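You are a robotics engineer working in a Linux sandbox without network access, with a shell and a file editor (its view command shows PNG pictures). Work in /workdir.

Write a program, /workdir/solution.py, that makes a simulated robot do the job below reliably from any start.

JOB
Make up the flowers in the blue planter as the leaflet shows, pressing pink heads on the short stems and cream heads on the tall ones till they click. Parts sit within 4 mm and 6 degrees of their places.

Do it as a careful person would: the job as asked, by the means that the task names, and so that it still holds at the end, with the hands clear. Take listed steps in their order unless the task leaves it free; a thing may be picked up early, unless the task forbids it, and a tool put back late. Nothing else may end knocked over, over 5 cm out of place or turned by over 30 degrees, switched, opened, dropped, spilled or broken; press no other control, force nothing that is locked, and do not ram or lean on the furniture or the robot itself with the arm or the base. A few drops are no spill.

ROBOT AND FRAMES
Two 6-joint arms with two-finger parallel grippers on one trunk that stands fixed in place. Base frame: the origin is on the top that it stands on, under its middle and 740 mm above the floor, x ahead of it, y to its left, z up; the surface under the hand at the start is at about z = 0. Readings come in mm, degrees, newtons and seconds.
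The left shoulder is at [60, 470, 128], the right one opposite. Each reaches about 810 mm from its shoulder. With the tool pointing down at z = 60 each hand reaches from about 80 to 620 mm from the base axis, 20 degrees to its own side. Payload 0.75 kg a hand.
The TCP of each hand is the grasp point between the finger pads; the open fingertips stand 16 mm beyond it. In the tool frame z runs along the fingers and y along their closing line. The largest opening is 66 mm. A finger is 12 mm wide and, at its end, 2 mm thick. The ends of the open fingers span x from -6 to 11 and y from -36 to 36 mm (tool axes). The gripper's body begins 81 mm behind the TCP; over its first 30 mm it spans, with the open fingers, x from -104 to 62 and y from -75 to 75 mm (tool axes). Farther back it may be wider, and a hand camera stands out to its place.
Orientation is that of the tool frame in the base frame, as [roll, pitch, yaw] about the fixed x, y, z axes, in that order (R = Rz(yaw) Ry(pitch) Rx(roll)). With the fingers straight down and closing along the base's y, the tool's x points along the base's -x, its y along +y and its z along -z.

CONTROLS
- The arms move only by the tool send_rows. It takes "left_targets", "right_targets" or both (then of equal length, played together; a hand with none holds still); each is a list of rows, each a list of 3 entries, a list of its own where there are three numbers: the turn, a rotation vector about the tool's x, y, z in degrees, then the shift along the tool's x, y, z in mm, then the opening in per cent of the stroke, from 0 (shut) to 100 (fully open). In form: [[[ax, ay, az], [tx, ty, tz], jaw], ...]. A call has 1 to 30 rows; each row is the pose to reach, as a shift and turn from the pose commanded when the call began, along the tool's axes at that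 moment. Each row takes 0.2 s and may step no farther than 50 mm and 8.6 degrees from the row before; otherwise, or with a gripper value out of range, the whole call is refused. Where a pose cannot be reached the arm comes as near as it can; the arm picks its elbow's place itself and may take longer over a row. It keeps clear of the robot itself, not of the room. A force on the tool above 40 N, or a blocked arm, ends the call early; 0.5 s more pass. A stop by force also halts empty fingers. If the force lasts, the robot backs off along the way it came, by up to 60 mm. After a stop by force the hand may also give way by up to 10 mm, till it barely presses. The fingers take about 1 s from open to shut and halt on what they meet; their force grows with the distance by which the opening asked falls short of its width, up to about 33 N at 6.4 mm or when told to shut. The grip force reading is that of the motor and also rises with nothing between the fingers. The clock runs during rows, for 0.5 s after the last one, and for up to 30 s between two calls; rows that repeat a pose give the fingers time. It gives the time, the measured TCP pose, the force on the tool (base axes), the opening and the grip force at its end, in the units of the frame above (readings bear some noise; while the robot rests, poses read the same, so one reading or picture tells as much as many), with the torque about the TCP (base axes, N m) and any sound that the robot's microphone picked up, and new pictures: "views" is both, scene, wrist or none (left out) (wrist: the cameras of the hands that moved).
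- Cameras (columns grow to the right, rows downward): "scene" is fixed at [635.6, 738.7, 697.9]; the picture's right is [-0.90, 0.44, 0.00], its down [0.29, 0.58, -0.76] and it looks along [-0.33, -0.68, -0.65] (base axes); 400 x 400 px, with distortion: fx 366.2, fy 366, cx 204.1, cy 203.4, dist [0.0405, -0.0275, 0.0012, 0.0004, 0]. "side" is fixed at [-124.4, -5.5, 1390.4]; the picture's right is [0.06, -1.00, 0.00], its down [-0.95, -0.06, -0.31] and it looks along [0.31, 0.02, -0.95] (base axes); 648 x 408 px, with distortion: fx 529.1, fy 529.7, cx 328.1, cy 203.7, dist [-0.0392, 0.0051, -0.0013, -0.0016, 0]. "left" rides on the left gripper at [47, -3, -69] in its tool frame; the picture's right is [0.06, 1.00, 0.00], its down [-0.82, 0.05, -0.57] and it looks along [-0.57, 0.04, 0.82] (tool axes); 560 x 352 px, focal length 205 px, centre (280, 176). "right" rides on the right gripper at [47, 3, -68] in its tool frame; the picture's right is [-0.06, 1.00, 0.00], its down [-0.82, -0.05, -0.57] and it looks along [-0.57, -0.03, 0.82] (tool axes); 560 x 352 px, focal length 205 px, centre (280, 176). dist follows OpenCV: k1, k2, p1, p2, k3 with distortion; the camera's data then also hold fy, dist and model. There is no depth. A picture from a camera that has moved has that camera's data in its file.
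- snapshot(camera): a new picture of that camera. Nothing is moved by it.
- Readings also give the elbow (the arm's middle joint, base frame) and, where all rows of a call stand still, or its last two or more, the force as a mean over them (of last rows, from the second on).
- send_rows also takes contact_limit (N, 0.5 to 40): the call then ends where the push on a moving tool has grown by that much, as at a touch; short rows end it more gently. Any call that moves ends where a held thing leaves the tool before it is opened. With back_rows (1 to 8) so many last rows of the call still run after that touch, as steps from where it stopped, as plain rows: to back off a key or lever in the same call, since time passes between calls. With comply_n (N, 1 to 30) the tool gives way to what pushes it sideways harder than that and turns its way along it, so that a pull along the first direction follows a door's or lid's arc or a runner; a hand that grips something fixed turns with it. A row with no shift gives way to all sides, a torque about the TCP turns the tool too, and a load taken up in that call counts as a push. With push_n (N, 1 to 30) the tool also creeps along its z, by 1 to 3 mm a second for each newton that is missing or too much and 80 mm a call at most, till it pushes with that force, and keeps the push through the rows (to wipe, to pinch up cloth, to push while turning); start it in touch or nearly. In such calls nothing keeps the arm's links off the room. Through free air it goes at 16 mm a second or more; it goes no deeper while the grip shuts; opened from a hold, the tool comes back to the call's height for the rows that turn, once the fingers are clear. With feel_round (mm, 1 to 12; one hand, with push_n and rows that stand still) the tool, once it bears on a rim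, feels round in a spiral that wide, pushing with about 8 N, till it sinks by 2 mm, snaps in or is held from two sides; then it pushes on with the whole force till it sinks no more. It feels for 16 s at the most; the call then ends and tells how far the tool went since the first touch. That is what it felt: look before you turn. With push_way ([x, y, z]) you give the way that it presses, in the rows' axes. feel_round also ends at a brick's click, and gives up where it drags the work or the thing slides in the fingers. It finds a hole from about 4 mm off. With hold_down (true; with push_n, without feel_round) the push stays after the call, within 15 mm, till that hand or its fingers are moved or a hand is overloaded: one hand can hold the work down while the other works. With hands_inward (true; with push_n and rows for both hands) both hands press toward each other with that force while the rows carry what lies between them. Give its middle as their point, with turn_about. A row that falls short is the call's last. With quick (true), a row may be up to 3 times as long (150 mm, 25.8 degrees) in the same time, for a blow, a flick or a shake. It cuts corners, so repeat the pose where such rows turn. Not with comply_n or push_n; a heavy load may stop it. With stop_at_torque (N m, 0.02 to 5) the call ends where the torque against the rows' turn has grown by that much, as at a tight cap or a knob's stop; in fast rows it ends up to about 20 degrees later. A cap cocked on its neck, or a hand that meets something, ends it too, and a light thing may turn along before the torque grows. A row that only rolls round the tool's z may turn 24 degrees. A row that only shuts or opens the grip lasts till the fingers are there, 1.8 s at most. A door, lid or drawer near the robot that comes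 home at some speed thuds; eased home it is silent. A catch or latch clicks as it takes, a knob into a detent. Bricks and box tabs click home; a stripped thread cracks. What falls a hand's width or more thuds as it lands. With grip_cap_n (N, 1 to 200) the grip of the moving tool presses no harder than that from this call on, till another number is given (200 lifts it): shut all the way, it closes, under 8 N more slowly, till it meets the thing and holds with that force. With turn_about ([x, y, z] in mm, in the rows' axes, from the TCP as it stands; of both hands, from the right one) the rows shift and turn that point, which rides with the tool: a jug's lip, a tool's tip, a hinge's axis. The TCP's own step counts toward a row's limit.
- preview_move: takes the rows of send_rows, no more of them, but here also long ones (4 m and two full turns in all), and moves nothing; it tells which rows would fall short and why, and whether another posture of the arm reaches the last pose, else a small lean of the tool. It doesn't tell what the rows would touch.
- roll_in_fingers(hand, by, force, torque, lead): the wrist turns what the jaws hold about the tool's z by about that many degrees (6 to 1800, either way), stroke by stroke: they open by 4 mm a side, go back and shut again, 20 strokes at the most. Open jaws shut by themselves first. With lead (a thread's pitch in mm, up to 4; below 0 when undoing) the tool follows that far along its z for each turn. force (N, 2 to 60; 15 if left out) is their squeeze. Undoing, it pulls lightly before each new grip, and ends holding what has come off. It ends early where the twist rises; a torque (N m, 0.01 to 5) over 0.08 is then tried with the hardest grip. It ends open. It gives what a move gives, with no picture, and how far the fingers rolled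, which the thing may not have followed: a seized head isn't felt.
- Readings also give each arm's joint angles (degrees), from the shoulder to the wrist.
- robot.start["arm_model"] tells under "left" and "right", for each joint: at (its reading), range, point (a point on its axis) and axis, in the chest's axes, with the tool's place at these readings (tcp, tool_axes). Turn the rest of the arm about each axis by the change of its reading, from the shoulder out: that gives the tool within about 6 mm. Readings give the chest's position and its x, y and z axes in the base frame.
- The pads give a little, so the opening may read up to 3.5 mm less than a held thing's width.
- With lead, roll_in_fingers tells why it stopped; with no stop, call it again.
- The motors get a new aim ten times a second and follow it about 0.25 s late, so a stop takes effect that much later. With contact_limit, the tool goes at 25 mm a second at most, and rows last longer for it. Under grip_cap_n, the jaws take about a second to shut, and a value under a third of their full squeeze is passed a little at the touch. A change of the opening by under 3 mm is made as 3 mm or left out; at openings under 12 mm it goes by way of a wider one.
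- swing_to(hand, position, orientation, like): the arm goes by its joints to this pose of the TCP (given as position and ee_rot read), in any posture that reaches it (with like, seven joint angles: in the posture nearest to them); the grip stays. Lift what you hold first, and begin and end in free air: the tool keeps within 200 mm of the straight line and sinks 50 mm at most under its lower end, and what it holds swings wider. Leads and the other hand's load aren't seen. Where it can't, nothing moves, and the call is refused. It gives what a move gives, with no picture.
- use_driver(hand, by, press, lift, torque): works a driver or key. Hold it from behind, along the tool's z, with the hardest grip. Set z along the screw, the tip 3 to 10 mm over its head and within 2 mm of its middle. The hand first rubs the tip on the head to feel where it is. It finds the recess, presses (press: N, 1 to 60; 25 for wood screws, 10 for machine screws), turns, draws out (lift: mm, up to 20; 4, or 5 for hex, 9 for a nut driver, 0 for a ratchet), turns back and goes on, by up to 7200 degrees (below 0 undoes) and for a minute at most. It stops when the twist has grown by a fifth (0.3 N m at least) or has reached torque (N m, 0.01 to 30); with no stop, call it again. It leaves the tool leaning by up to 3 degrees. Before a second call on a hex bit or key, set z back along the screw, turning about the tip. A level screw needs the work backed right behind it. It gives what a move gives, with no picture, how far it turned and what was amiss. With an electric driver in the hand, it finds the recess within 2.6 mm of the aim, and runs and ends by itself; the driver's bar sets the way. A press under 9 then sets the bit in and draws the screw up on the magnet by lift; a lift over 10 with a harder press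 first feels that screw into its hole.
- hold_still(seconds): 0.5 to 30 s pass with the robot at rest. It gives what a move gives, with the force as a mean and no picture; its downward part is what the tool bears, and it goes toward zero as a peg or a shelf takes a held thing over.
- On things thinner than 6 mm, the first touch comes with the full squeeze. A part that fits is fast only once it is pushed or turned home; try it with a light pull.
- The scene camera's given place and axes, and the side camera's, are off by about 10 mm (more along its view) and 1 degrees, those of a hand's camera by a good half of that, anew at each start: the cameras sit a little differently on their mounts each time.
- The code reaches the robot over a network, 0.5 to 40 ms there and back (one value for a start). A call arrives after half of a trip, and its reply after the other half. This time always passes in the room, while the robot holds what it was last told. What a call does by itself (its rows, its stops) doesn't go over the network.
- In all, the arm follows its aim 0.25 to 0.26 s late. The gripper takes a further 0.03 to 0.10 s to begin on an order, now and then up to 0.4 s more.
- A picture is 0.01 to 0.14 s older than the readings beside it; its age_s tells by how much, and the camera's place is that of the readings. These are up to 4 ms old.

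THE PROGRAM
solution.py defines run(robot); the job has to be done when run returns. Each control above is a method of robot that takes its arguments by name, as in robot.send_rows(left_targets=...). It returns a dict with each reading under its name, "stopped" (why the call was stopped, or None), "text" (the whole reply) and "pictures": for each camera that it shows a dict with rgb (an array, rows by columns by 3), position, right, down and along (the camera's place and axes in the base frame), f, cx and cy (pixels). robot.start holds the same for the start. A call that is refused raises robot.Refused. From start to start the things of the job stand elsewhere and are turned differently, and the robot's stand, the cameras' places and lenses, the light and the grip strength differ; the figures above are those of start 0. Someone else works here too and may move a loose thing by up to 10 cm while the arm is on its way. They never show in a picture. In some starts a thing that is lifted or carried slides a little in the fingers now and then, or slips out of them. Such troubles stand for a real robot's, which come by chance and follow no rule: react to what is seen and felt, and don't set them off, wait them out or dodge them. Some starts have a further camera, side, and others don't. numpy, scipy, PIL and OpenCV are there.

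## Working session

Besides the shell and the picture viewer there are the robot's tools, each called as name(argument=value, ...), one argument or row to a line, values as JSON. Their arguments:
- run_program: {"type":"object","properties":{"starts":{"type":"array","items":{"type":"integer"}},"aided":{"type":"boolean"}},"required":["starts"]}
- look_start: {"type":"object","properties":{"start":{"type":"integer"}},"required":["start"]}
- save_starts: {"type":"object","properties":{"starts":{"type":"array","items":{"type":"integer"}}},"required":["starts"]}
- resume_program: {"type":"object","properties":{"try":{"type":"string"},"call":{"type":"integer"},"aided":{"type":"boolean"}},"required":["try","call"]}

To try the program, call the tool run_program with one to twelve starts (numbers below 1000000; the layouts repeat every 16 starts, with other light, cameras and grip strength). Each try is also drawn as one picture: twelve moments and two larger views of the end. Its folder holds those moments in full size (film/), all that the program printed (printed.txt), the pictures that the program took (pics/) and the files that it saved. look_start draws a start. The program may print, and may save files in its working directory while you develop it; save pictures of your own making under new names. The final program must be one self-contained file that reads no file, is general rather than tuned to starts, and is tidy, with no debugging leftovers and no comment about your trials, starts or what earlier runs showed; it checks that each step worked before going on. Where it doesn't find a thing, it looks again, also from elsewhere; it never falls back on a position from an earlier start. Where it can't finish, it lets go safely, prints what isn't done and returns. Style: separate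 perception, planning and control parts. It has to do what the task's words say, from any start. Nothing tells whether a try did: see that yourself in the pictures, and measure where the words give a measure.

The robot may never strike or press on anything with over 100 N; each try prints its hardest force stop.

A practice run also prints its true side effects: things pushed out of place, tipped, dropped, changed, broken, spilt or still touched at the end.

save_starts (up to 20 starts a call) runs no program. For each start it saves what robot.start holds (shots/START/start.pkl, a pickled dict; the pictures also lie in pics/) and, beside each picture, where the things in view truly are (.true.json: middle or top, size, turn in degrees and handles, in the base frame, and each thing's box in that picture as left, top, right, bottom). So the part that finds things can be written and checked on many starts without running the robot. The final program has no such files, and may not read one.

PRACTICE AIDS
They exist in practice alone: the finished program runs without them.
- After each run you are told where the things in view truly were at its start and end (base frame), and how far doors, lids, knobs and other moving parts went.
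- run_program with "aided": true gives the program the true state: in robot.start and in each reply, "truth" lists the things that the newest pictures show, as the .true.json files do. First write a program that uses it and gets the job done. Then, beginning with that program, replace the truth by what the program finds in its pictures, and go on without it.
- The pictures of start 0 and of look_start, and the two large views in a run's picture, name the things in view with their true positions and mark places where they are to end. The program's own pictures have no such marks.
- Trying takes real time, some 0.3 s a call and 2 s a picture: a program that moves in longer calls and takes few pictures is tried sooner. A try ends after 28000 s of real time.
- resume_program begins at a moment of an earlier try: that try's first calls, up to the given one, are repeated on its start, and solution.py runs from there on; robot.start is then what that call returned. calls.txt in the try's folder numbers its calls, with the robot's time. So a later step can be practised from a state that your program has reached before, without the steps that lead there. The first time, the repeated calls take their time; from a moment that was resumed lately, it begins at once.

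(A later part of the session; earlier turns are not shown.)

View /workdir/v/b.png

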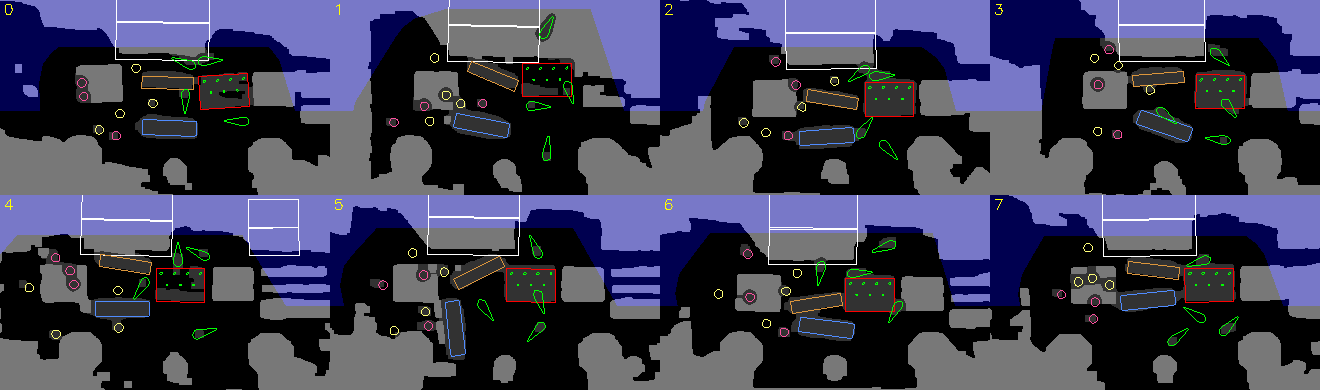

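View /workdir/v/a.png

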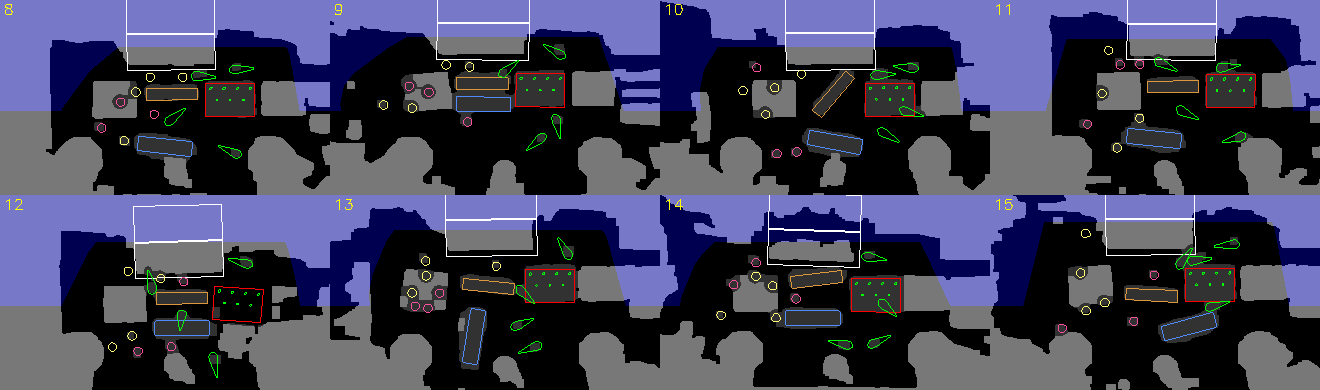

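```bash
cd /workdir/dev; cat t29.py; (OMP_NUM_THREADS=1 nohup python t29.py 0 1 2 3 4 5 6 7 > /tmp/t29a.txt 2>&1 &) ; (OMP_NUM_THREADS=1 nohup python t29.py 8 9 10 11 12 13 14 15 > /tmp/t29b.txt 2>&1 &); cd ../src; cat header.txt a_geom.py b_parts.py
```

```text
"""offline plan of the whole job on the stored rooms"""
from tools import *
class FakeRig: pass
for s in map(int,[a for a in sys.argv[1:] if a[0]!='-']):
    E,R,T=pickle.load(open(f'/workdir/dev/rooms/room{s}.pkl','rb')); job=Job.__new__(Job); job.rig=FakeRig(); job.rig.room=R; job.rig.planner=P=Planner(E,R); job.done={}
    out=[]; t0=time.process_time()
    for kind,k in STEPS:
        place=job.place_of(kind,k); t=time.process_time()
        if kind=='block' and job.in_the_way(place):
            for b in job.in_the_way(place):
                th,tr=job.choose([b],None); out.append(f'away:{tr.cost:.0f}' if tr else 'away:FAIL')
                if tr: b.frame=tr.goal.frames[0]
        th,tr=job.choose(job.loose(kind),place.goal())
        if not th: out.append(f'{kind[:2]}:FAIL'); th=job.loose(kind)[0]; print('   fail',kind,th.middle,th.axis)
        else:
            how='R'*(not tr.goal.fitted)+'H'*bool(tr.handover); a=np.degrees(np.arccos(-tr.pick.grip.tool[2,2]))
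            out.append(f"{kind[:2]}:{tr.pick.hand[0]}{how}{tr.cost:.0f}"+(f'({tr.pick.cost:.0f})' if tr.pick.cost>6 else ''))
            if '-v' in sys.argv: print(kind,k,th.middle.round(),how,tr.pick.hand,'a',round(a),'cost',round(tr.pick.cost,1),round(tr.place.cost,1),round(tr.cost,1),(tr.pick.postures[2]/DEG).round(),(tr.place.postures[2]/DEG).round(),round(time.process_time()-t,1))
        job.done[kind,k]=place.settle(th)
    print(s,' '.join(out),'t',round(time.process_time()-t0),flush=True)
"""Makes up the flowers in the blue planter as the leaflet shows.

The hand cameras first sweep the table; their pictures calibrate both arms and show where the parts
and the obstacles are. Each part is then picked up by one hand and led into its place while the other
hand's camera watches. The file goes from geometry and the parts' shapes through perception and
planning to control, and ends with the job's steps.
"""
import contextlib
import functools
import itertools

import cv2
import numpy as np
from scipy import ndimage
from scipy.optimize import least_squares
from scipy.sparse import coo_matrix
from scipy.sparse.csgraph import connected_components, dijkstra
from scipy.spatial import cKDTree
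from scipy.spatial.distance import cdist
from scipy.spatial.transform import Rotation
from devlog import log, show  # dev

# ======================================================================================
# Geometry and kinematics (mm, radians; a pose is a 4 x 4 matrix)
# ======================================================================================

DEG = np.pi / 180
EX, EY, UP = np.eye(3)
SIDE = {'left': 1.0, 'right': -1.0}
OTHER = {'left': 'right', 'right': 'left'}
JOINT_LOW = np.array([-170, -100, 27, -171, -102, -171]) * DEG
JOINT_HIGH = np.array([170, 67, 170, 171, 123, 171]) * DEG
ELBOW_OFFSET, LINK, WRIST_TO_TCP = 60.0, 300.0, 200.0
FULL_OPENING, PAD_MIDDLE = 66.0, 3.0
GRIP_POINT = np.array([PAD_MIDDLE, 0, 4])


def norm(v):
    return np.linalg.norm(v, axis=-1)


def unit(v):
    v = np.asarray(v, float)
    return v / np.maximum(norm(v), 1e-12)[..., None]


def axis_turn(axis, angle):
    """Rotation matrices about a base axis (0, 1 or 2), for one angle or an array of them."""
    angle = np.asarray(angle, float)
    out = np.zeros(angle.shape + (3, 3))
    i, j = (axis + 1) % 3, (axis + 2) % 3
    out[..., axis, axis] = 1
    out[..., i, i] = out[..., j, j] = np.cos(angle)
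    out[..., j, i] = np.sin(angle)
    out[..., i, j] = -out[..., j, i]
    return out


def turn(rotvec):
    return Rotation.from_rotvec(rotvec).as_matrix()


def turn_vector(matrix):
    return Rotation.from_matrix(matrix).as_rotvec()


def turn_between(a, b):
    """The shortest rotation that takes direction a to direction b."""
    a, b = unit(a), unit(b)
    axis = np.cross(a, b)
    angle = np.arctan2(norm(axis), a @ b)
    return turn(angle * unit(axis if norm(axis) > 1e-9 else np.cross(a, np.eye(3)[np.abs(a).argmin()])))


def pose(position=(0, 0, 0), rotation=np.eye(3)):
    position, rotation = np.asarray(position, float), np.asarray(rotation, float)
    out = np.zeros(np.broadcast_shapes(position.shape[:-1], rotation.shape[:-2]) + (4, 4))
    out[..., :3, :3], out[..., :3, 3], out[..., 3, 3] = rotation, position, 1
    return out


def inverse(t):
    back = np.swapaxes(t[..., :3, :3], -1, -2)
    return pose(-(back @ t[..., :3, 3:])[..., 0], back)


def carry(t, points):
    """Points given in the frame t, as seen from the frame that t is given in."""
    points = np.asarray(points, float)
    if points.ndim == 1:
        return t[..., :3, :3] @ points + t[..., :3, 3]
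    return points @ np.swapaxes(t[..., :3, :3], -1, -2) + t[..., None, :3, 3]


def shifted(t, by):
    out = t.copy()
    out[..., :3, 3] += by
    return out


def pose_gap(a, b):
    return norm(a[:3, 3] - b[:3, 3]), norm(turn_vector(a[:3, :3].T @ b[:3, :3]))


def pose_line(a, b, step, turn_step=6 * DEG):
    """Poses along the straight way from a (left out) to b."""
    far, angle = pose_gap(a, b)
    count = max(1, int(np.ceil(max(far / step, angle / turn_step))))
    share = np.arange(1, count + 1)[:, None] / count
    spin = turn_vector(a[:3, :3].T @ b[:3, :3])
    return pose(a[:3, 3] + share * (b[:3, 3] - a[:3, 3]), a[:3, :3] @ turn(share * spin))


def heading(angle):
    angle = np.asarray(angle, float)
    return np.stack([np.cos(angle), np.sin(angle), 0 * angle], -1)


def bearing(v):
    return np.arctan2(v[..., 1], v[..., 0])


def wrap(angle, period=2 * np.pi):
    return (angle + period / 2) % period - period / 2


def tool_axes(azimuth, tilt, roll=0.0):
    """Fingers leaning by tilt from straight down toward azimuth; at roll 0 the camera is under them."""
    return axis_turn(2, azimuth) @ axis_turn(1, np.pi - np.asarray(tilt)) @ axis_turn(2, roll)


def upright_frame(position, axis):
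    """A frame with its z along the axis and its y level."""
    axis = np.asarray(axis, float)
    return pose(position, axis_turn(2, bearing(axis)) @ axis_turn(1, np.arctan2(norm(axis[:2]), axis[2])))


def lattice(low, high, step):
    return np.stack(np.meshgrid(*[np.arange(a, b + 1e-6, step) for a, b in zip(low, high)], indexing='ij'), -1)


def sphere_directions(count):
    z = 1 - (np.arange(count) + 0.5) * 2 / count
    return heading(np.arange(count) * 2.39996) * np.sqrt(1 - z ** 2)[:, None] + z[:, None] * UP


class Solid:
    """A box, given by its middle frame and half sizes, swollen by a radius."""

    def __init__(self, frame, half, radius=0.0):
        self.frame, self.half, self.radius = frame, np.array(half, float), radius
        reach = np.abs(frame[:3, :3]) @ self.half + radius
        self.low, self.high = frame[:3, 3] - reach, frame[:3, 3] + reach

    def distance(self, points):
        out = np.abs((points - self.frame[:3, 3]) @ self.frame[:3, :3]) - self.half
        return norm(np.maximum(out, 0)) + np.minimum(out.max(-1), 0) - self.radius


class Balls:
    """A solid made of balls."""

    def __init__(self, centres, radii):
        self.centres, self.radii = centres, radii
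        self.low, self.high = (centres - radii[:, None]).min(0), (centres + radii[:, None]).max(0)

    def distance(self, points):
        return (cdist(points, self.centres) - self.radii).min(1)


def clearance(solids, points, horizon):
    """Each point's distance from the nearest solid, but no more than the horizon."""
    flat = points.reshape(-1, 3)
    gaps, columns = np.full(len(flat), float(horizon)), np.ascontiguousarray(flat.T)
    for solid in solids:
        near = np.flatnonzero((columns[2] < solid.high[2] + horizon) & (columns[1] < solid.high[1] + horizon)
                              & (columns[1] > solid.low[1] - horizon))
        near = near[(columns[0, near] > solid.low[0] - horizon) & (columns[0, near] < solid.high[0] + horizon)]
        if len(near):
            gaps[near] = np.minimum(gaps[near], solid.distance(flat[near]))
    return gaps.reshape(points.shape[:-1])


def in_sight(eye, points, screens, margin=0.5):
    """Whether the lines from the points to the eye pass all the screens by a margin."""
    toward = eye - points
    along = np.minimum(3 + margin + 170 * np.linspace(0, 1.3, 50) ** 1.5, norm(toward)[..., None] - 15)
    lines = points[..., None, :] + along[..., None] * unit(toward)[..., None, :]
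    return clearance(screens, lines, margin).min(-1) >= margin


def shoulder(hand):
    return np.array([60.0, 470.0 * SIDE[hand], 128.0])


def arm_frames(hand, q):
    """The frames of the upper arm (at the shoulder), the forearm (at the elbow), the wrist and the tool."""
    q = np.asarray(q, float)
    upper = axis_turn(2, q[..., 0]) @ axis_turn(1, q[..., 1])
    fore = upper @ axis_turn(1, q[..., 2])
    rolled = fore @ axis_turn(2, q[..., 3])
    tool = rolled @ axis_turn(1, q[..., 4]) @ axis_turn(2, q[..., 5])
    elbow = shoulder(hand) + upper @ np.array([ELBOW_OFFSET, 0, LINK])
    wrist = elbow + LINK * fore[..., 2]
    return (pose(shoulder(hand), upper), pose(elbow, fore), pose(wrist, rolled),
            pose(wrist + WRIST_TO_TCP * tool[..., 2], tool))


def forward(hand, q):
    return arm_frames(hand, q)[3]


def joints_for(hand, t, flip=False):
    """Joint angles for tool poses, with the wrist bent either way; the arm is stretched toward what is too far."""
    to_wrist = t[..., :3, 3] - WRIST_TO_TCP * t[..., :3, 2] - shoulder(hand)
    far, upper, skew = norm(to_wrist), np.hypot(ELBOW_OFFSET, LINK), np.arctan2(ELBOW_OFFSET, LINK)
    bend = np.arccos(np.clip((far ** 2 - upper ** 2 - LINK ** 2) / (2 * upper * LINK), -1, 1))
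    lean = (np.arctan2(norm(to_wrist[..., :2]), to_wrist[..., 2])
            - np.arctan2(LINK * np.sin(bend), upper + LINK * np.cos(bend)))
    azimuth = bearing(to_wrist)
    rest = np.swapaxes(axis_turn(2, azimuth) @ axis_turn(1, lean + bend), -1, -2) @ t[..., :3, :3]
    sign = np.where(flip, -1.0, 1.0)
    return np.stack([azimuth, lean - skew, bend + skew,
                     np.arctan2(sign * rest[..., 1, 2], sign * rest[..., 0, 2]),
                     sign * np.arccos(np.clip(rest[..., 2, 2], -1, 1)),
                     np.arctan2(sign * rest[..., 2, 1], -sign * rest[..., 2, 0])], -1)


def read_pose(reply, hand):
    return pose(reply[hand + '_position'], Rotation.from_euler('xyz', reply[hand + '_ee_rot'], True).as_matrix())


def read_joints(reply, hand):
    """The joint angles; they are worked out from the pose where possible, as that is read more finely."""
    mirror = -SIDE[hand]
    coarse = np.array(reply[hand + '_joint angles'])[[0, 1, 3, 4, 5, 6]] * DEG * [mirror, 1, 1, mirror, 1, mirror]
    fine = joints_for(hand, read_pose(reply, hand), coarse[4] < 0)
    return fine if np.abs(fine - coarse).max() < 2 * DEG else coarse


# Cross-sections of a finger: z, lowest x, highest x, and its two faces' distances from the pad.
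FINGER = np.array([[13.5, -3, 9, 0, 3], [9, -4, 9, 0, 4], [4, -5, 10, 0, 5.5], [-2, -7, 11, 0, 8],
                   [-9, -10, 12, 0, 11], [-17, -13, 14, 1, 15], [-27, -17, 17, 1, 20],
                   [-39, -21, 22, 2, 25], [-53, -27, 28, 3, 30], [-67, -24, 24, 3, 32]])
# Balls (x, y, z, radius) that cover the gripper's body, the forearm and the upper arm.
PALM = np.array([[x, y, -90, 19] for x in (-6, 7) for y in range(-60, 61, 20)]
                + [[-24, 0, -98, 21], [32, 0, -90, 14], [50, 0, -84, 15], [-92, 3, -120, 34], [-55, 0, -122, 25],
                   [-22, 0, -122, 24], [0, 0, -130, 24], [0, 0, -162, 31], [0, 0, -200, 44]], float)
FOREARM = np.array([[0, 0, z, 40] for z in range(0, 280, 38)], float)
UPPER_ARM = np.array([[0, 0, z, 42] for z in range(60, 301, 40)] + [[45, 0, 300, 48]], float)


def finger_balls(opening):
    balls = []
    for z, low, high, inner, outer in FINGER:
        radius = (outer - inner) / 2
        for x in np.linspace(low + radius, high - radius, 3 if z > -20 else 2 + (z < -45)):
            balls += [[x, side * (opening / 2 + inner + radius), z, radius * 1.12] for side in (-1, 1)]
    return np.array(balls)


FINGER_BALLS = len(finger_balls(0))
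HAND_BALLS = FINGER_BALLS + len(PALM)
ARM_BALLS = HAND_BALLS + len(FOREARM) + len(UPPER_ARM)
NO_LOAD = np.zeros((0, 4))


class ArmModel:
    """An arm as it truly is: it differs from its readings by joint zeros, its camera's seat and its footing."""

    SPREAD = np.r_[np.array([1.2, 0.4, 0.5, 3.2, 1.8, 3.0]) * DEG,
                   [5.0] * 3, [0.7 * DEG] * 3, [2.0] * 3, [0.3 * DEG] * 2]

    def __init__(self, hand, start):
        picture = start['pictures'][hand]
        camera = pose(picture['position'], np.array([picture['right'], picture['down'], picture['along']]).T)
        self.hand, self.given_mount = hand, inverse(read_pose(start, hand)) @ camera
        self.table_colour = np.ones(3)
        self.set_errors(0 * self.SPREAD)

    def set_errors(self, errors):
        self.zeros, lean = errors[:6], turn(np.r_[errors[15:], 0])
        self.footing = pose(errors[12:15] + shoulder(self.hand) - lean @ shoulder(self.hand), lean)
        self.mount = pose(self.given_mount[:3, 3] + errors[6:9], turn(errors[9:12]) @ self.given_mount[:3, :3])

    def tool(self, q):
        return self.footing @ forward(self.hand, q + self.zeros)

    def joints(self, t, flip):
        """The readings at which the tool has these poses; NaN where out of reach."""
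        q = wrap(joints_for(self.hand, inverse(self.footing) @ t, flip) - self.zeros)
        return np.where(np.all((q > JOINT_LOW) & (q < JOINT_HIGH), -1)[..., None], q, np.nan)

    def balls(self, q, opening, load=NO_LOAD):
        """Centres and radii of balls that cover the arm: fingers first, the load (tool frame) last."""
        upper, fore, _, tool = arm_frames(self.hand, q + self.zeros)
        groups = ((tool, finger_balls(opening)), (tool, PALM), (fore, FOREARM), (upper, UPPER_ARM), (tool, load))
        return (np.concatenate([carry(self.footing @ frame, balls[:, :3]) for frame, balls in groups], -2),
                np.concatenate([balls[:, 3] for _, balls in groups]))

    def solids(self, q, opening, load=NO_LOAD):
        centres, radii = self.balls(q, opening, load)
        cuts = [FINGER_BALLS, HAND_BALLS, HAND_BALLS + len(FOREARM), ARM_BALLS]
        return [Balls(*group) for group in zip(np.split(centres, cuts), np.split(radii, cuts)) if len(group[1])]
from a_geom import *
# ======================================================================================
# The parts. Each one's frame has its origin at the foot and its z toward the top.
# ======================================================================================

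PLANTER_SIZE = np.array([272.0, 74.0, 44.0])
BLOCK_SIZE = np.array([256.0, 58.0, 50.0])
PLANTER_FLOOR, PLANTER_RIM = 8.0, 42.0
FRONT_HOLES = np.array([[x, -16.0, 0] for x in range(-105, 106, 35)])
BACK_HOLES = np.array([[x, 16.0, 0] for x in range(-105, 106, 70)])
HOLES = np.vstack([FRONT_HOLES, BACK_HOLES])
LENGTH = {'planter': 44.0, 'block': 50.0, 'sprig': 122.0, 'short stem': 134.0, 'tall stem': 181.0,
          'pink head': 40.0, 'cream head': 40.0}
STEM_RADIUS, STALK_RADIUS, PEG_LENGTH, BARE_STALK = 3.3, 3.0, 10.0, 66.0
BOWL_HEIGHT, BOWL_RADIUS = 26.0, 21.0
RACK_SIZE = np.array([244.0, 166.0, 31.0])
RACK_HOLES = {'short stem': np.array([[x, 0.0, 0] for x in (-66, 0, 66)]),
              'tall stem': np.array([[x, 58.0, 0] for x in (-99, -33, 33, 99)])}


class Piece:
    """A convex piece of a part. Its colour names what sets its outline off; a mark is seen only from above."""

    def __init__(self, corners, colour, mark=False):
        self.corners, self.colour, self.mark = np.array(corners, float), colour, mark


def lathe(profile, colour, mark=False, at=(0, 0, 0)):
    """A round piece, from (height, radius) pairs."""
    ring = heading(np.arange(20) * np.pi / 10)
    return Piece(np.vstack([at + z * UP + radius * ring for z, radius in profile]), colour, mark)


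def slab(size, profile, rounding, colour):
    """A box with round upright edges, from (height, inset) pairs."""
    arcs = [(np.sign(heading(start + 45 * DEG)), heading(start + np.linspace(0, 90, 4) * DEG))
            for start in np.arange(4) * 90 * DEG]
    return Piece(np.vstack([corner * (size / 2 - rounding) + (rounding - inset) * arc + z * UP
                            for z, inset in profile for corner, arc in arcs]), colour)


def stem_shape(length):
    return [lathe([(0, 2.8), (1.5, STEM_RADIUS), (length - PEG_LENGTH, STEM_RADIUS)], 'green'),
            lathe([(length - PEG_LENGTH, 2.2), (length - 1, 2.2), (length, 1.5)], 'green')]


def head_shape(colour):
    return [lathe([(0, 7), (11, 7)], 'green'), lathe([(37.5, 3.3)], 'yellow', True),
            lathe([(12, 12), (16, 17.2), (21, 20.4), (BOWL_HEIGHT, BOWL_RADIUS), (33, 18.5), (38, 12)], colour)]


SHAPES = {
    'planter': [slab(PLANTER_SIZE, [(0, 2), (2, 0), (39.5, 0), (41.5, 2)], 8, 'blue')],
    'block': [slab(BLOCK_SIZE, [(0, 0), (49, 0), (50, 1)], 1.5, 'oak')]
    + [lathe([(BLOCK_SIZE[2], 3.3)], 'dark', True, hole) for hole in HOLES],
    'sprig': [lathe([(0, 2.6), (1, STALK_RADIUS), (BARE_STALK + 10, STALK_RADIUS)], 'green'),
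              lathe([(BARE_STALK, 4), (88, 21), (108, 21), (122, 8)], None)],
    'short stem': stem_shape(LENGTH['short stem']),
    'tall stem': stem_shape(LENGTH['tall stem']),
    'pink head': head_shape('pink'),
    'cream head': head_shape('cream'),
}
# Off the table, a cream bowl may be seen against anything.
RAISED_SHAPES = {**SHAPES, 'cream head': head_shape('pale')}

# Swollen boxes (middle, half sizes, radius) that fill each part.
BULK = {
    'planter': [((0, 0, 4), (133, 34, 1), 3)] + [((0, y, 22), (133, 1, 19), 3) for y in (-33, 33)]
    + [((x, 0, 22), (1, 34, 19), 3) for x in (-132, 132)],
    'block': [((0, 0, 25), (124, 25, 21), 4)],
    'sprig': [((0, 0, 40), (0, 0, 36.5), 3.5)]
    + [((0, 0, z), (0, 0, 0), radius) for z, radius in ((72, 10), (84, 14), (100, 23))],
    **{kind: [((0, 0, LENGTH[kind] / 2), (0, 0, LENGTH[kind] / 2 - 3.5), 3.5)] for kind in RACK_HOLES},
    **{kind: [((0, 0, 7), (0, 0, 0), 7), ((0, 0, 23), (0, 0, 0), 20)] for kind in ('pink head', 'cream head')},
}


def family(kind):
    return kind.split()[-1]


class Thing:
    """A part, where it is believed to be, whether it has been fitted, and if so, whether it went home."""

    def __init__(self, kind, frame):
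        self.kind, self.frame, self.fitted, self.home = kind, frame, False, True

    @property
    def axis(self):
        return self.frame[:3, 2]

    def at(self, height):
        """The point on its axis so far from its foot."""
        return self.frame[:3, 3] + height * self.axis

    @property
    def middle(self):
        return self.at(LENGTH[self.kind] / 2)

    @property
    def corners(self):
        return carry(self.frame, np.vstack([piece.corners for piece in SHAPES[self.kind]]))

    def settled(self):
        """Puts right what can't be: a head at rest that leans a little, a part that reaches into the table."""
        if 'head' in self.kind and abs(self.axis[2]) > 0.96:
            axis = UP * np.sign(self.axis[2])
            self.frame = upright_frame(self.at(BOWL_HEIGHT) - BOWL_HEIGHT * axis, axis)
        self.frame = shifted(self.frame, max(0, -self.corners[:, 2].min()) * UP)
        return self

    def same_as(self, other):
        """Whether both take up the same space."""
        return family(self.kind) == family(other.kind) and norm(self.middle - other.middle) < 25

    def solids(self):
        return [Solid(self.frame @ pose(middle), half, radius) for middle, half, radius in BULK[self.kind]]

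    def balls(self):
        """Balls (x, y, z, radius) that fill it."""
        balls = []
        for middle, half, radius in BULK[self.kind]:
            spans = [np.linspace(-h, h, 1 + int(np.ceil(h / 8))) for h in half]
            balls += [[*carry(self.frame, np.add(middle, spot)), radius] for spot in itertools.product(*spans)]
        return np.array(balls)
```

```bash
cd /workdir/src; cat g_plan.py
```

```text
from f_room import *
# ======================================================================================
# Planning
# ======================================================================================

PARK = np.array([15, -30, 100, 0, 90, 0]) * DEG
GOOD_COST, WORST_COST = 9.0, 40.0
# Finger openings on the way to a part (usual, and where room is tight), and the range that is read round it.
OPENING = {'block': (66, 66), 'sprig': (32, 22), 'stem': (30, 20), 'head': (64, 52)}
HELD_WIDTH = {'block': (53, 62), 'sprig': (2, 9), 'stem': (2, 9), 'head': (35, 46)}
# The stations of a motion, as (back along the fingers, up) from the pose in which the part is gripped.
PICK_WAY = ((70, 0), (30, 0), (0, 0), (0, 25), (0, 60))
PLACE_WAY = ((0, 70), (0, 35), (0, 0), (20, 0), (50, 0))
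HANDOVER_WAY = ((60, 0), (0, 0))
AT_PART = 2


def mirrored(hand, q):
    """A posture of the left arm, as the same posture of either arm."""
    return q * (SIDE[hand] ** np.array([1, 0, 0, 1, 0, 1]))


def squeeze(gap, least, wanted):
    """A cost that is nothing at the wanted gap, 2 at the least one, and rises steeply below that."""
    share = np.maximum(wanted - gap, 0) / (wanted - least)
    return 2 * share ** 2 + 60 * np.maximum(share - 1, 0)


def posture_cost(q):
    """Postures near a joint's end, with a straight wrist or with a long reach are hard to steer."""
    to_limit = np.minimum(q - JOINT_LOW, JOINT_HIGH - q).min(-1)
    reach = np.sin(q[..., 1] + 0.2) + np.sin(q[..., 1] + q[..., 2])
    return squeeze(to_limit, 2 * DEG, 14 * DEG) + squeeze(np.abs(q[..., 4]), 10 * DEG, 30 * DEG) + (reach / 1.8) ** 4


def travel_cost(a, b):
    return norm((a - b) * [1, 1, 1, 0.6, 0.6, 0.4])


class Grip:
    """A way to hold a part: the tool's pose in the part's frame, and what speaks against holding and fitting so."""

    def __init__(self, kind, tool, hold_cost=0.0):
        tilt = np.arccos(np.clip(-tool[2, 2], -1, 1)) / DEG
        self.tool, self.hold_cost = tool, hold_cost
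        self.fit_cost = {'block': (tilt / 25) ** 2, 'head': (tilt / 40) ** 3}.get(family(kind), (tilt / 85) ** 2)


def fouls_part(kind, tool):
    """Whether a hand that grips a part would touch it with its palm, or a sprig's leaves with its fingers."""
    solids = Thing(kind, inverse(tool)).solids()
    fingers = finger_balls(STEM_RADIUS * 2)
    return ((clearance(solids, PALM[:, :3], 70) - PALM[:, 3]).min() < 12
            or kind == 'sprig' and (clearance(solids[1:], fingers[:, :3], 30) - fingers[:, 3]).min() < 0)


@functools.cache
def grips_for(kind, fine=False):
    """Grips by their height on the part, the fingers' angle to it, and how far beyond the TCP it lies."""
    heights, tilts, depths = {'block': ([44], (0, 30), [12]), 'head': ([BOWL_HEIGHT], (0, 180), [4, 10]),
                              'sprig': ([52, 46, 38, 30, 22, 14] if fine else [46, 16], (25, 165), [4, 10]),
                              'stem': ([LENGTH[kind] - 22, 62], (20, 160), [4, 12])}[family(kind)]
    grips = []
    for height, tilt, depth, roll in itertools.product(heights, range(tilts[0], tilts[1] + 1, 10 if fine else 15),
                                                       depths, (0, np.pi)):
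        axes = tool_axes(0, tilt * DEG, roll)
        grips.append(Grip(kind, pose(height * UP - axes @ [PAD_MIDDLE, 0, depth], axes), 1.5 * (depth > depths[0])))
    return [grip for grip in grips if not fouls_part(kind, grip.tool)]


def spins_for(kind, step=15):
    """The turns about its own axis that leave a part as it was."""
    return pose(rotation=axis_turn(2, np.arange(0, 360, 180 if kind == 'block' else step) * DEG))


def stations(tools, way):
    back, up = np.transpose(way)
    return pose(tools[..., None, :3, 3] - back[:, None] * tools[..., None, :3, 2] + up[:, None] * UP,
                tools[..., None, :3, :3])


class Motion:
    """An arm's postures at the stations of a way, with the grip that they are for."""

    def __init__(self, hand, grip, opening, postures, cost):
        self.hand, self.grip, self.opening, self.postures, self.cost = hand, grip, opening, postures, cost


def cheapest(options):
    return min(options, key=lambda option: option.cost, default=None)


class Space:
    """The room as one arm has to mind it."""

    def __init__(self, model, room, solids, shunned):
        self.model, self.room, self.solids, self.shunned = model, room, solids, shunned
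        self.own_base = [Solid(pose(shoulder(model.hand) * [1, 1, 0] + 70 * UP), [0, 0, 70], 96)]

    def gaps(self, q, opening, load=NO_LOAD):
        """The centres of the arm's balls, and their gaps to what is solid and to the clutter."""
        centres, radii = self.model.balls(q, opening, load)
        hard, soft = np.minimum(centres[..., 2], 90), clearance([self.room.clutter], centres, 90)
        for part, horizon, more in ((np.s_[:FINGER_BALLS], 50, self.own_base), (np.s_[ARM_BALLS:], 60, []),
                                    (np.s_[FINGER_BALLS:HAND_BALLS], 85, self.own_base),
                                    (np.s_[HAND_BALLS:ARM_BALLS], 90, [])):
            hard[..., part] = np.minimum(hard[..., part], clearance(self.solids + more, centres[..., part, :], horizon))
        upper_arm = centres[..., ARM_BALLS - len(UPPER_ARM):ARM_BALLS:2, :]
        to_own_arm = norm(centres[..., FINGER_BALLS:HAND_BALLS, None, :] - upper_arm[..., None, :, :]).min(-1) - 60
        hard[..., FINGER_BALLS:HAND_BALLS] = np.minimum(hard[..., FINGER_BALLS:HAND_BALLS], to_own_arm)
        return centres, hard - radii, soft - radii

    def costs(self, tools, opening, now=None, keep_off=0.0, haste=0.4):
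        """Postures and costs for runs of tool poses (..., station, 4, 4), each with the better bend of the wrist."""
        q = np.stack([self.model.joints(tools, flip) for flip in (False, True)], -3)
        cost = posture_cost(q).max(-1) + 99 * (np.abs(np.diff(q, axis=-2)).max((-1, -2), initial=0) > 40 * DEG)
        if now is not None:
            cost += travel_cost(q[..., 0, :], now) * haste
        cost += np.minimum(sum(3 * (travel_cost(q, bad) < 20 * DEG).any(-1) for bad in self.shunned), 8)
        cost = np.nan_to_num(cost + [0, 0.3], nan=np.inf)
        q = np.where((cost[..., 1] < cost[..., 0])[..., None, None], q[..., 1, :, :], q[..., 0, :, :])
        cost = np.where(np.isnan(q).any((-1, -2)), np.inf, cost.min(-1))
        fingertips = carry(tools, [[PAD_MIDDLE, y * opening / 2, 14] for y in (-1, 1)])
        palm_ends = carry(tools, [[0, -60, -90], [0, 60, -90], [-92, 3, -120], [50, 0, -84]])
        cost[(fingertips[..., 2].min((-1, -2)) < -3) | (palm_ends[..., 2].min((-1, -2)) < 8)] = np.inf
        open_runs = np.argwhere(cost < WORST_COST)
        for batch in np.array_split(open_runs, len(open_runs) // 200 + 1):
            at = tuple(batch.T)
            _, hard, soft = self.gaps(q[at], opening)
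            hard, soft = hard.min(-2) - keep_off, soft.min(-2) - keep_off
            cost[at] += (squeeze(hard[:, :FINGER_BALLS].min(1), 0.5, 9)
                         + np.minimum(squeeze(soft[:, :FINGER_BALLS].min(1), -6, 6), 4 + 9 * keep_off)
                         + squeeze(np.minimum(hard, soft)[:, FINGER_BALLS:].min(1), 4, 32))
        return q, cost

    def motions(self, frames, grips, way, opening, now=None, haste=0.4, shut=None, frame_costs=0.0):
        """For each grip, the best motion with the part in one of the frames; the fingers may have to shut so far."""
        tools = frames @ np.array([grip.tool for grip in grips])[:, None]
        q, cost = self.costs(stations(tools, way), opening, now, 0.0, haste)
        cost += frame_costs
        if shut is not None:
            swept, at = np.vstack([finger_balls(shut), finger_balls((shut + opening) / 2)]), cost < WORST_COST
            gaps = clearance(self.solids, carry(tools[at], swept[:, :3]), 30) - swept[:, 3]
            cost[at] += squeeze(gaps.min(1), 0, 5)
        return [Motion(self.model.hand, grips[g], opening, q[g, k], cost[g, k]) for g, k in enumerate(cost.argmin(1))]

    def waypoints(self, start, goal, chance):
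        """Postures that may help to get from start to goal: raised ones, the parked one, and blends."""
        points = [start, goal]
        for q in (start, goal):
            lifted = stations(self.model.tool(q), [(0, 35), (0, 80), (0, 150), (40, 20), (60, 80)])
            points += [near for near in self.model.joints(lifted, q[4] < 0) if np.abs(near - q).max() < 1.2]
            points += [q + angle * DEG * np.array([0, -1, 0.4, 0, 0.6 * np.cos(q[3]), 0]) for angle in (10, 22, 40)]
            points += [np.r_[q[0], PARK[1:3], q[3:]], np.r_[q[0], PARK[1:5], q[5]]]
        points = np.array(points)
        a, b = points[chance.integers(len(points), size=(2, 90))]
        blends = a + chance.random((90, 1)) * (b - a) + chance.normal(size=(90, 6)) * np.linspace(0, 0.4, 90)[:, None]
        points = np.vstack([points, blends])
        return points[np.all((points > JOINT_LOW) & (points < JOINT_HIGH), 1) | (np.arange(len(points)) < 2)]

    def route(self, start, goal, opening, load=NO_LOAD, upright=None):
        """The corners of a free way; upright is a direction in the tool frame that has to keep pointing up."""
        ends = self.gaps(np.array([start, goal]), opening, load)

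        def free(q, margin):
            centres, hard, soft = self.gaps(q, opening, load)
            gain = margin / 120 * norm(centres[:, None] - ends[0]) - 1.5
            good = np.all([(gap >= np.minimum(margin, (at_ends + gain).min(1))).all(1)
                           for gap, at_ends in ((hard, ends[1]), (soft, ends[2]))], 0)
            return good if upright is None else good & ((self.model.tool(q)[:, :3, :3] @ upright)[:, 2] > 0.93)

        for seed, margin in enumerate((30, 30, 18, 8)):
            points = self.waypoints(start, goal, np.random.default_rng(seed))
            points = points[free(points, margin) | (np.arange(len(points)) < 2)]
            lengths, checked = travel_cost(points[:, None], points) + 0.2, set()
            while len(checked) < 150:
                far, onward = dijkstra(lengths, indices=1, return_predecessors=True)
                if np.isinf(far[0]):
                    break
                way = [0]
                while way[-1] != 1:
                    way.append(onward[way[-1]])
                legs = [leg for leg in zip(way, way[1:]) if leg not in checked]
                if not legs:
                    return list(points[way[1:]])
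                for a, b in legs:
                    checked.add((a, b))
                    count = 3 + int(travel_cost(points[a], points[b]) / (1.7 * DEG))
                    if not free(np.linspace(points[a], points[b], count), margin).all():
                        lengths[a, b] = lengths[b, a] = 0
                        break
        return None


class Goal:
    """Where a part is to be let go: frames, each with a cost; fitted tells that it goes into or onto another."""

    def __init__(self, frames, fitted, costs=0.0):
        self.frames, self.fitted, self.costs = frames, fitted, costs


class Transfer:
    """How a part gets from where it is to a goal: a pick, perhaps a handover (give, take), and a placing."""

    def __init__(self, goal, pick, place, handover=None):
        self.goal, self.pick, self.place, self.handover = goal, pick, place, handover
        self.cost = pick.cost + place.cost + (sum(motion.cost for motion in handover) / 2 + 4 if handover else 0)


class Sight:
    """Points to be looked at, from one of some ranges and slopes (degrees), the first ones preferred.

    A new view should cross those from the used eyes, differ from the useless ones, and not have the backdrop
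    (solids) behind the points. The things in skip hide nothing.
    """

    def __init__(self, points, ranges, slopes, skip=(), backdrop=()):
        self.points, self.ranges, self.slopes, self.skip, self.backdrop = points, ranges, slopes, skip, backdrop
        self.used, self.useless = [], []


def hand_gap_cost(kind, first, seconds):
    """How near two hands come that hold a part with these tool poses."""
    balls = np.vstack([finger_balls(OPENING[family(kind)][0]), finger_balls(HELD_WIDTH[family(kind)][0])] + [PALM])
    fingers, costs = 2 * FINGER_BALLS, []
    for second in seconds:
        gaps = cdist(carry(first, balls[:, :3]), carry(second, balls[:, :3])) - balls[:, 3] - balls[:, 3:]
        costs.append(squeeze(gaps[:fingers, :fingers].min(), 3, 12) + squeeze(gaps[fingers:, fingers:].min(), 15, 55)
                     + squeeze(min(gaps[fingers:, :fingers].min(), gaps[:fingers, fingers:].min()), 8, 30))
    return np.array(costs)


class Planner:
    """Chooses hands, grips and postures."""

    def __init__(self, models, room):
        self.models, self.room, self.shunned = models, room, []

    def shun(self, *motions):
        """Makes later plans keep away from postures in which something has gone wrong."""
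        self.shunned += [(motion.hand, motion.postures[min(AT_PART, len(motion.postures) - 1)]) for motion in motions]

    def space(self, hand, skip=(), other_arm=None):
        """other_arm gives the other arm's solids; left out, that arm is parked."""
        if other_arm is None:
            other_arm = self.models[OTHER[hand]].solids(mirrored(OTHER[hand], PARK), 40)
        return Space(self.models[hand], self.room, self.room.solids(skip) + other_arm,
                     [q for its_hand, q in self.shunned if its_hand == hand])

    @staticmethod
    def spun(thing, step):
        """The frames in which a loose thing may be taken to lie."""
        frame = thing.frame if thing.kind == 'block' else upright_frame(thing.at(0), thing.axis)
        return frame @ spins_for(thing.kind, step)

    def picks(self, hand, thing, fine):
        kind = family(thing.kind)
        motions = self.space(hand, [thing]).motions(self.spun(thing, 7.5 if fine else 15), grips_for(thing.kind, fine),
                                                    PICK_WAY, OPENING[kind][fine], shut=HELD_WIDTH[kind][0])
        for motion in motions:
            motion.cost += motion.grip.hold_cost + fine
        return motions

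    def adjusted_pick(self, thing, pick):
        """The pick that is most like an earlier one, for the thing as it is now seen to lie."""
        space = self.space(pick.hand, [thing])
        space.shunned = []
        return space.motions(self.spun(thing, 2), [pick.grip], PICK_WAY, pick.opening, pick.postures[0], 8,
                             HELD_WIDTH[family(thing.kind)][0])[0]

    def all_picks(self, thing):
        """Both hands' ways to pick a thing up; they are sought more finely where none is good."""
        picks = []
        for fine in (False, True):
            if not any(pick.cost < GOOD_COST / 2 for pick in picks):
                picks += [pick for hand in SIDE for pick in self.picks(hand, thing, fine)]
        return [pick for pick in picks if pick.cost < WORST_COST]

    def places(self, hand, thing, goal, grips):
        motions = self.space(hand, [thing]).motions(goal.frames, grips, PLACE_WAY, OPENING[family(thing.kind)][1],
                                                    frame_costs=goal.costs)
        for motion in motions:
            motion.cost += motion.grip.fit_cost * goal.fitted
        return motions

    def handover(self, thing, goal, picks, places):
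        """The best transfer by one of these picks, a handover in the air, and one of these placings."""
        kind, skip, spins, pairs = thing.kind, [thing], spins_for(thing.kind, 30), []
        for pick, place in itertools.product(picks, places):
            costs = hand_gap_cost(kind, pick.grip.tool, spins @ place.grip.tool) + place.grip.hold_cost
            pairs += [(pick.cost + place.cost + costs[k], costs[k], pick, place, spins[k]) for k in costs.argsort()[:2]]
        chance = np.random.default_rng(0)
        middles = chance.uniform([200, -260, 150], [430, 260, 340], (700, 3))
        frames = pose(middles, Rotation.random(700, chance).as_matrix()) @ pose(-LENGTH[kind] / 2 * UP)
        load = Thing(kind, np.eye(4)).balls()
        load_cost = squeeze(clearance(self.room.solids(skip), carry(frames, load[:, :3]), 70).min(1), 40, 70)
        opening, best = OPENING[family(kind)][0], None
        for total, gap_cost, pick, place, spin in sorted(pairs, key=lambda pair: pair[0])[:6]:
            if total > (best.cost - 4 if best else WORST_COST):
                break
            (q_give, give_cost), (q_take, take_cost) = (
                self.space(motion.hand, skip, []).costs(stations(frames @ tool, HANDOVER_WAY), opening, None, 15)
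                for motion, tool in ((pick, pick.grip.tool), (place, spin @ place.grip.tool)))
            cost = give_cost + take_cost + load_cost + frames[:, 2, 3] / 300
            for k in cost.argsort()[:20]:
                giver = self.models[pick.hand].solids(q_give[k, -1], opening)
                centres, radii = self.models[place.hand].balls(q_take[k, -1], opening)
                if cost[k] < WORST_COST and min((clearance(giver, centres, 99) - radii)[HAND_BALLS:].min(),
                                                (clearance(giver[2:], centres, 99) - radii).min()) > 40:
                    both = (Motion(pick.hand, pick.grip, opening, q_give[k], cost[k]),
                            Motion(place.hand, place.grip, opening, q_take[k], 2 * gap_cost))
                    best = cheapest([Transfer(goal, pick, place, both)] + [best] * (best is not None))
                    break
        return best

    def transfer(self, thing, goal, picks):
        """The best way to bring a thing to a goal by one of the picks; None if there is none."""
        picks = sorted(picks, key=lambda pick: pick.cost)
        options = []
        for hand in SIDE:
            own = [pick for pick in picks if pick.hand == hand]
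            if own:
                places = self.places(hand, thing, goal, [pick.grip for pick in own])
                options += [Transfer(goal, pick, place) for pick, place in zip(own, places)]
        if thing.kind != 'block' and not any(option.cost < picks[0].cost + 6 for option in options):
            for hand in sorted({OTHER[pick.hand] for pick in picks}):
                places = self.places(hand, thing, goal, grips_for(thing.kind))
                options.append(self.handover(thing, goal, [pick for pick in picks if pick.hand != hand][:24],
                                             sorted(places, key=lambda place: place.cost + place.grip.hold_cost)[:8]))
        return cheapest(option for option in options if option and option.cost < WORST_COST)

    def spare_places(self, thing, near):
        """Goals on bare table, clear of everything else, the roomiest near a point first."""
        spots = lattice([140, -420, 0], [520, 420, 0], 30.0).reshape(-1, 3)
        if family(thing.kind) == 'head':
            lies = [pose()]
        elif thing.kind == 'block':
            lies = pose(rotation=axis_turn(2, np.arange(0, 180, 30) * DEG))
        else:
            lift = 24 if thing.kind == 'sprig' else 6
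            lies = [upright_frame(lift * UP - way * LENGTH[thing.kind] / 2, way)
                    for way in heading(np.arange(8) * 45 * DEG)]
        frames = (pose(spots)[:, None] @ np.array(lies)).reshape(-1, 4, 4)
        balls = Thing(thing.kind, np.eye(4)).balls()
        solids = self.room.solids([thing]) + [self.room.clutter]
        gaps = (clearance(solids, carry(frames, balls[:, :3]), 90) - balls[:, 3]).min(1)
        cost = squeeze(gaps, 12, 60) + norm(frames[:, :2, 3] - near[:2]) / 250
        while cost.min() < 5:
            frame = frames[cost.argmin()]
            yield Goal(frame @ spins_for(thing.kind), False)
            cost[cost.argmin()] = np.inf
            cost += 1.5 * np.exp(-(norm(frames[:, :3, 3] - frame[:3, 3]) / 100) ** 2)

    def relay(self, thing, goal, picks):
        """A transfer to a spare place from which the thing can go on to the goal, if one is given."""
        best, was = None, thing.frame
        for spare in itertools.islice(self.spare_places(thing, np.array([300.0, 0])), 5):
            first = self.transfer(thing, spare, picks)
            thing.frame = spare.frames[0]
            second = first and goal and self.transfer(thing, goal, self.all_picks(thing))
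            thing.frame = was
            if first and (second or not goal):
                first.cost += (second.cost if second else 0) + 5
                best = cheapest([first] + [best] * (best is not None))
                if best.cost < cheapest(picks).cost + 12:
                    break
        return best

    def best_transfer(self, thing, goal, picks):
        """Straight to the goal where that goes well, else by way of a spare place."""
        best = self.transfer(thing, goal, picks) if goal and picks else None
        if picks and (best is None or best.cost > cheapest(picks).cost + 12):
            best = cheapest(option for option in (best, self.relay(thing, goal, picks)) if option)
        return best

    def viewpoints(self, hand, sight, screens, other_arm, now):
        """Postures from which a hand's camera has this sight, the best first."""
        target, model = sight.points.mean(0), self.models[hand]
        far, slope, side, roll, off = (grid.ravel() for grid in np.meshgrid(
            sight.ranges, sight.slopes, np.arange(0, 360, 15), np.arange(0, 360, 60), [13, 28]))
        looks = tool_axes(side * DEG, (90 - slope) * DEG, roll * DEG)
        eyes, axes = target - far[:, None] * looks[..., 2], looks @ axis_turn(1, off * DEG)
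        tools = pose(eyes - axes @ model.mount[:3, 3], axes)
        cost = 2.5 * far / sight.ranges[0] + np.abs(slope - sight.slopes[0]) / 20
        for eye in sight.used:
            apart = norm(np.cross(unit((eye - target) * [1, 1, 0.5]), unit((eyes - target) * [1, 1, 0.5])))
            cost += 2 / (0.05 + apart ** 2)
        for eye in sight.useless:
            cost += 8 * np.exp(-(norm(unit(eye - target) - unit(eyes - target)) / (20 * DEG)) ** 2)
        spots, which = np.unique(eyes.round(1), axis=0, return_inverse=True)
        x, y, z = np.moveaxis((sight.points - eyes[:, None]) @ axes, -1, 0)
        down, aside = np.arctan2(-x, z) / DEG, np.abs(y) / np.hypot(x, z)
        past_fingers = (down > 0) & (down < 60) & (aside < np.where(down < 23, 0.9, 0.25))
        cost += 12 * (1 - (in_sight(spots[:, None], sight.points, screens, 2.5)[which] & past_fingers).mean(1))
        if sight.backdrop:
            behind = in_sight(2 * sight.points - spots[:, None], sight.points, sight.backdrop, 2.5)
            cost += 4 * (1 - behind.mean(1))[which]
        q, more = self.space(hand, (), other_arm).costs(tools[:, None], FULL_OPENING, now, 22)
        cost += np.where(more < GOOD_COST, more, np.inf)
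        return [q[k, 0] for k in cost.argsort()[:16:4] if np.isfinite(cost[k])]
```

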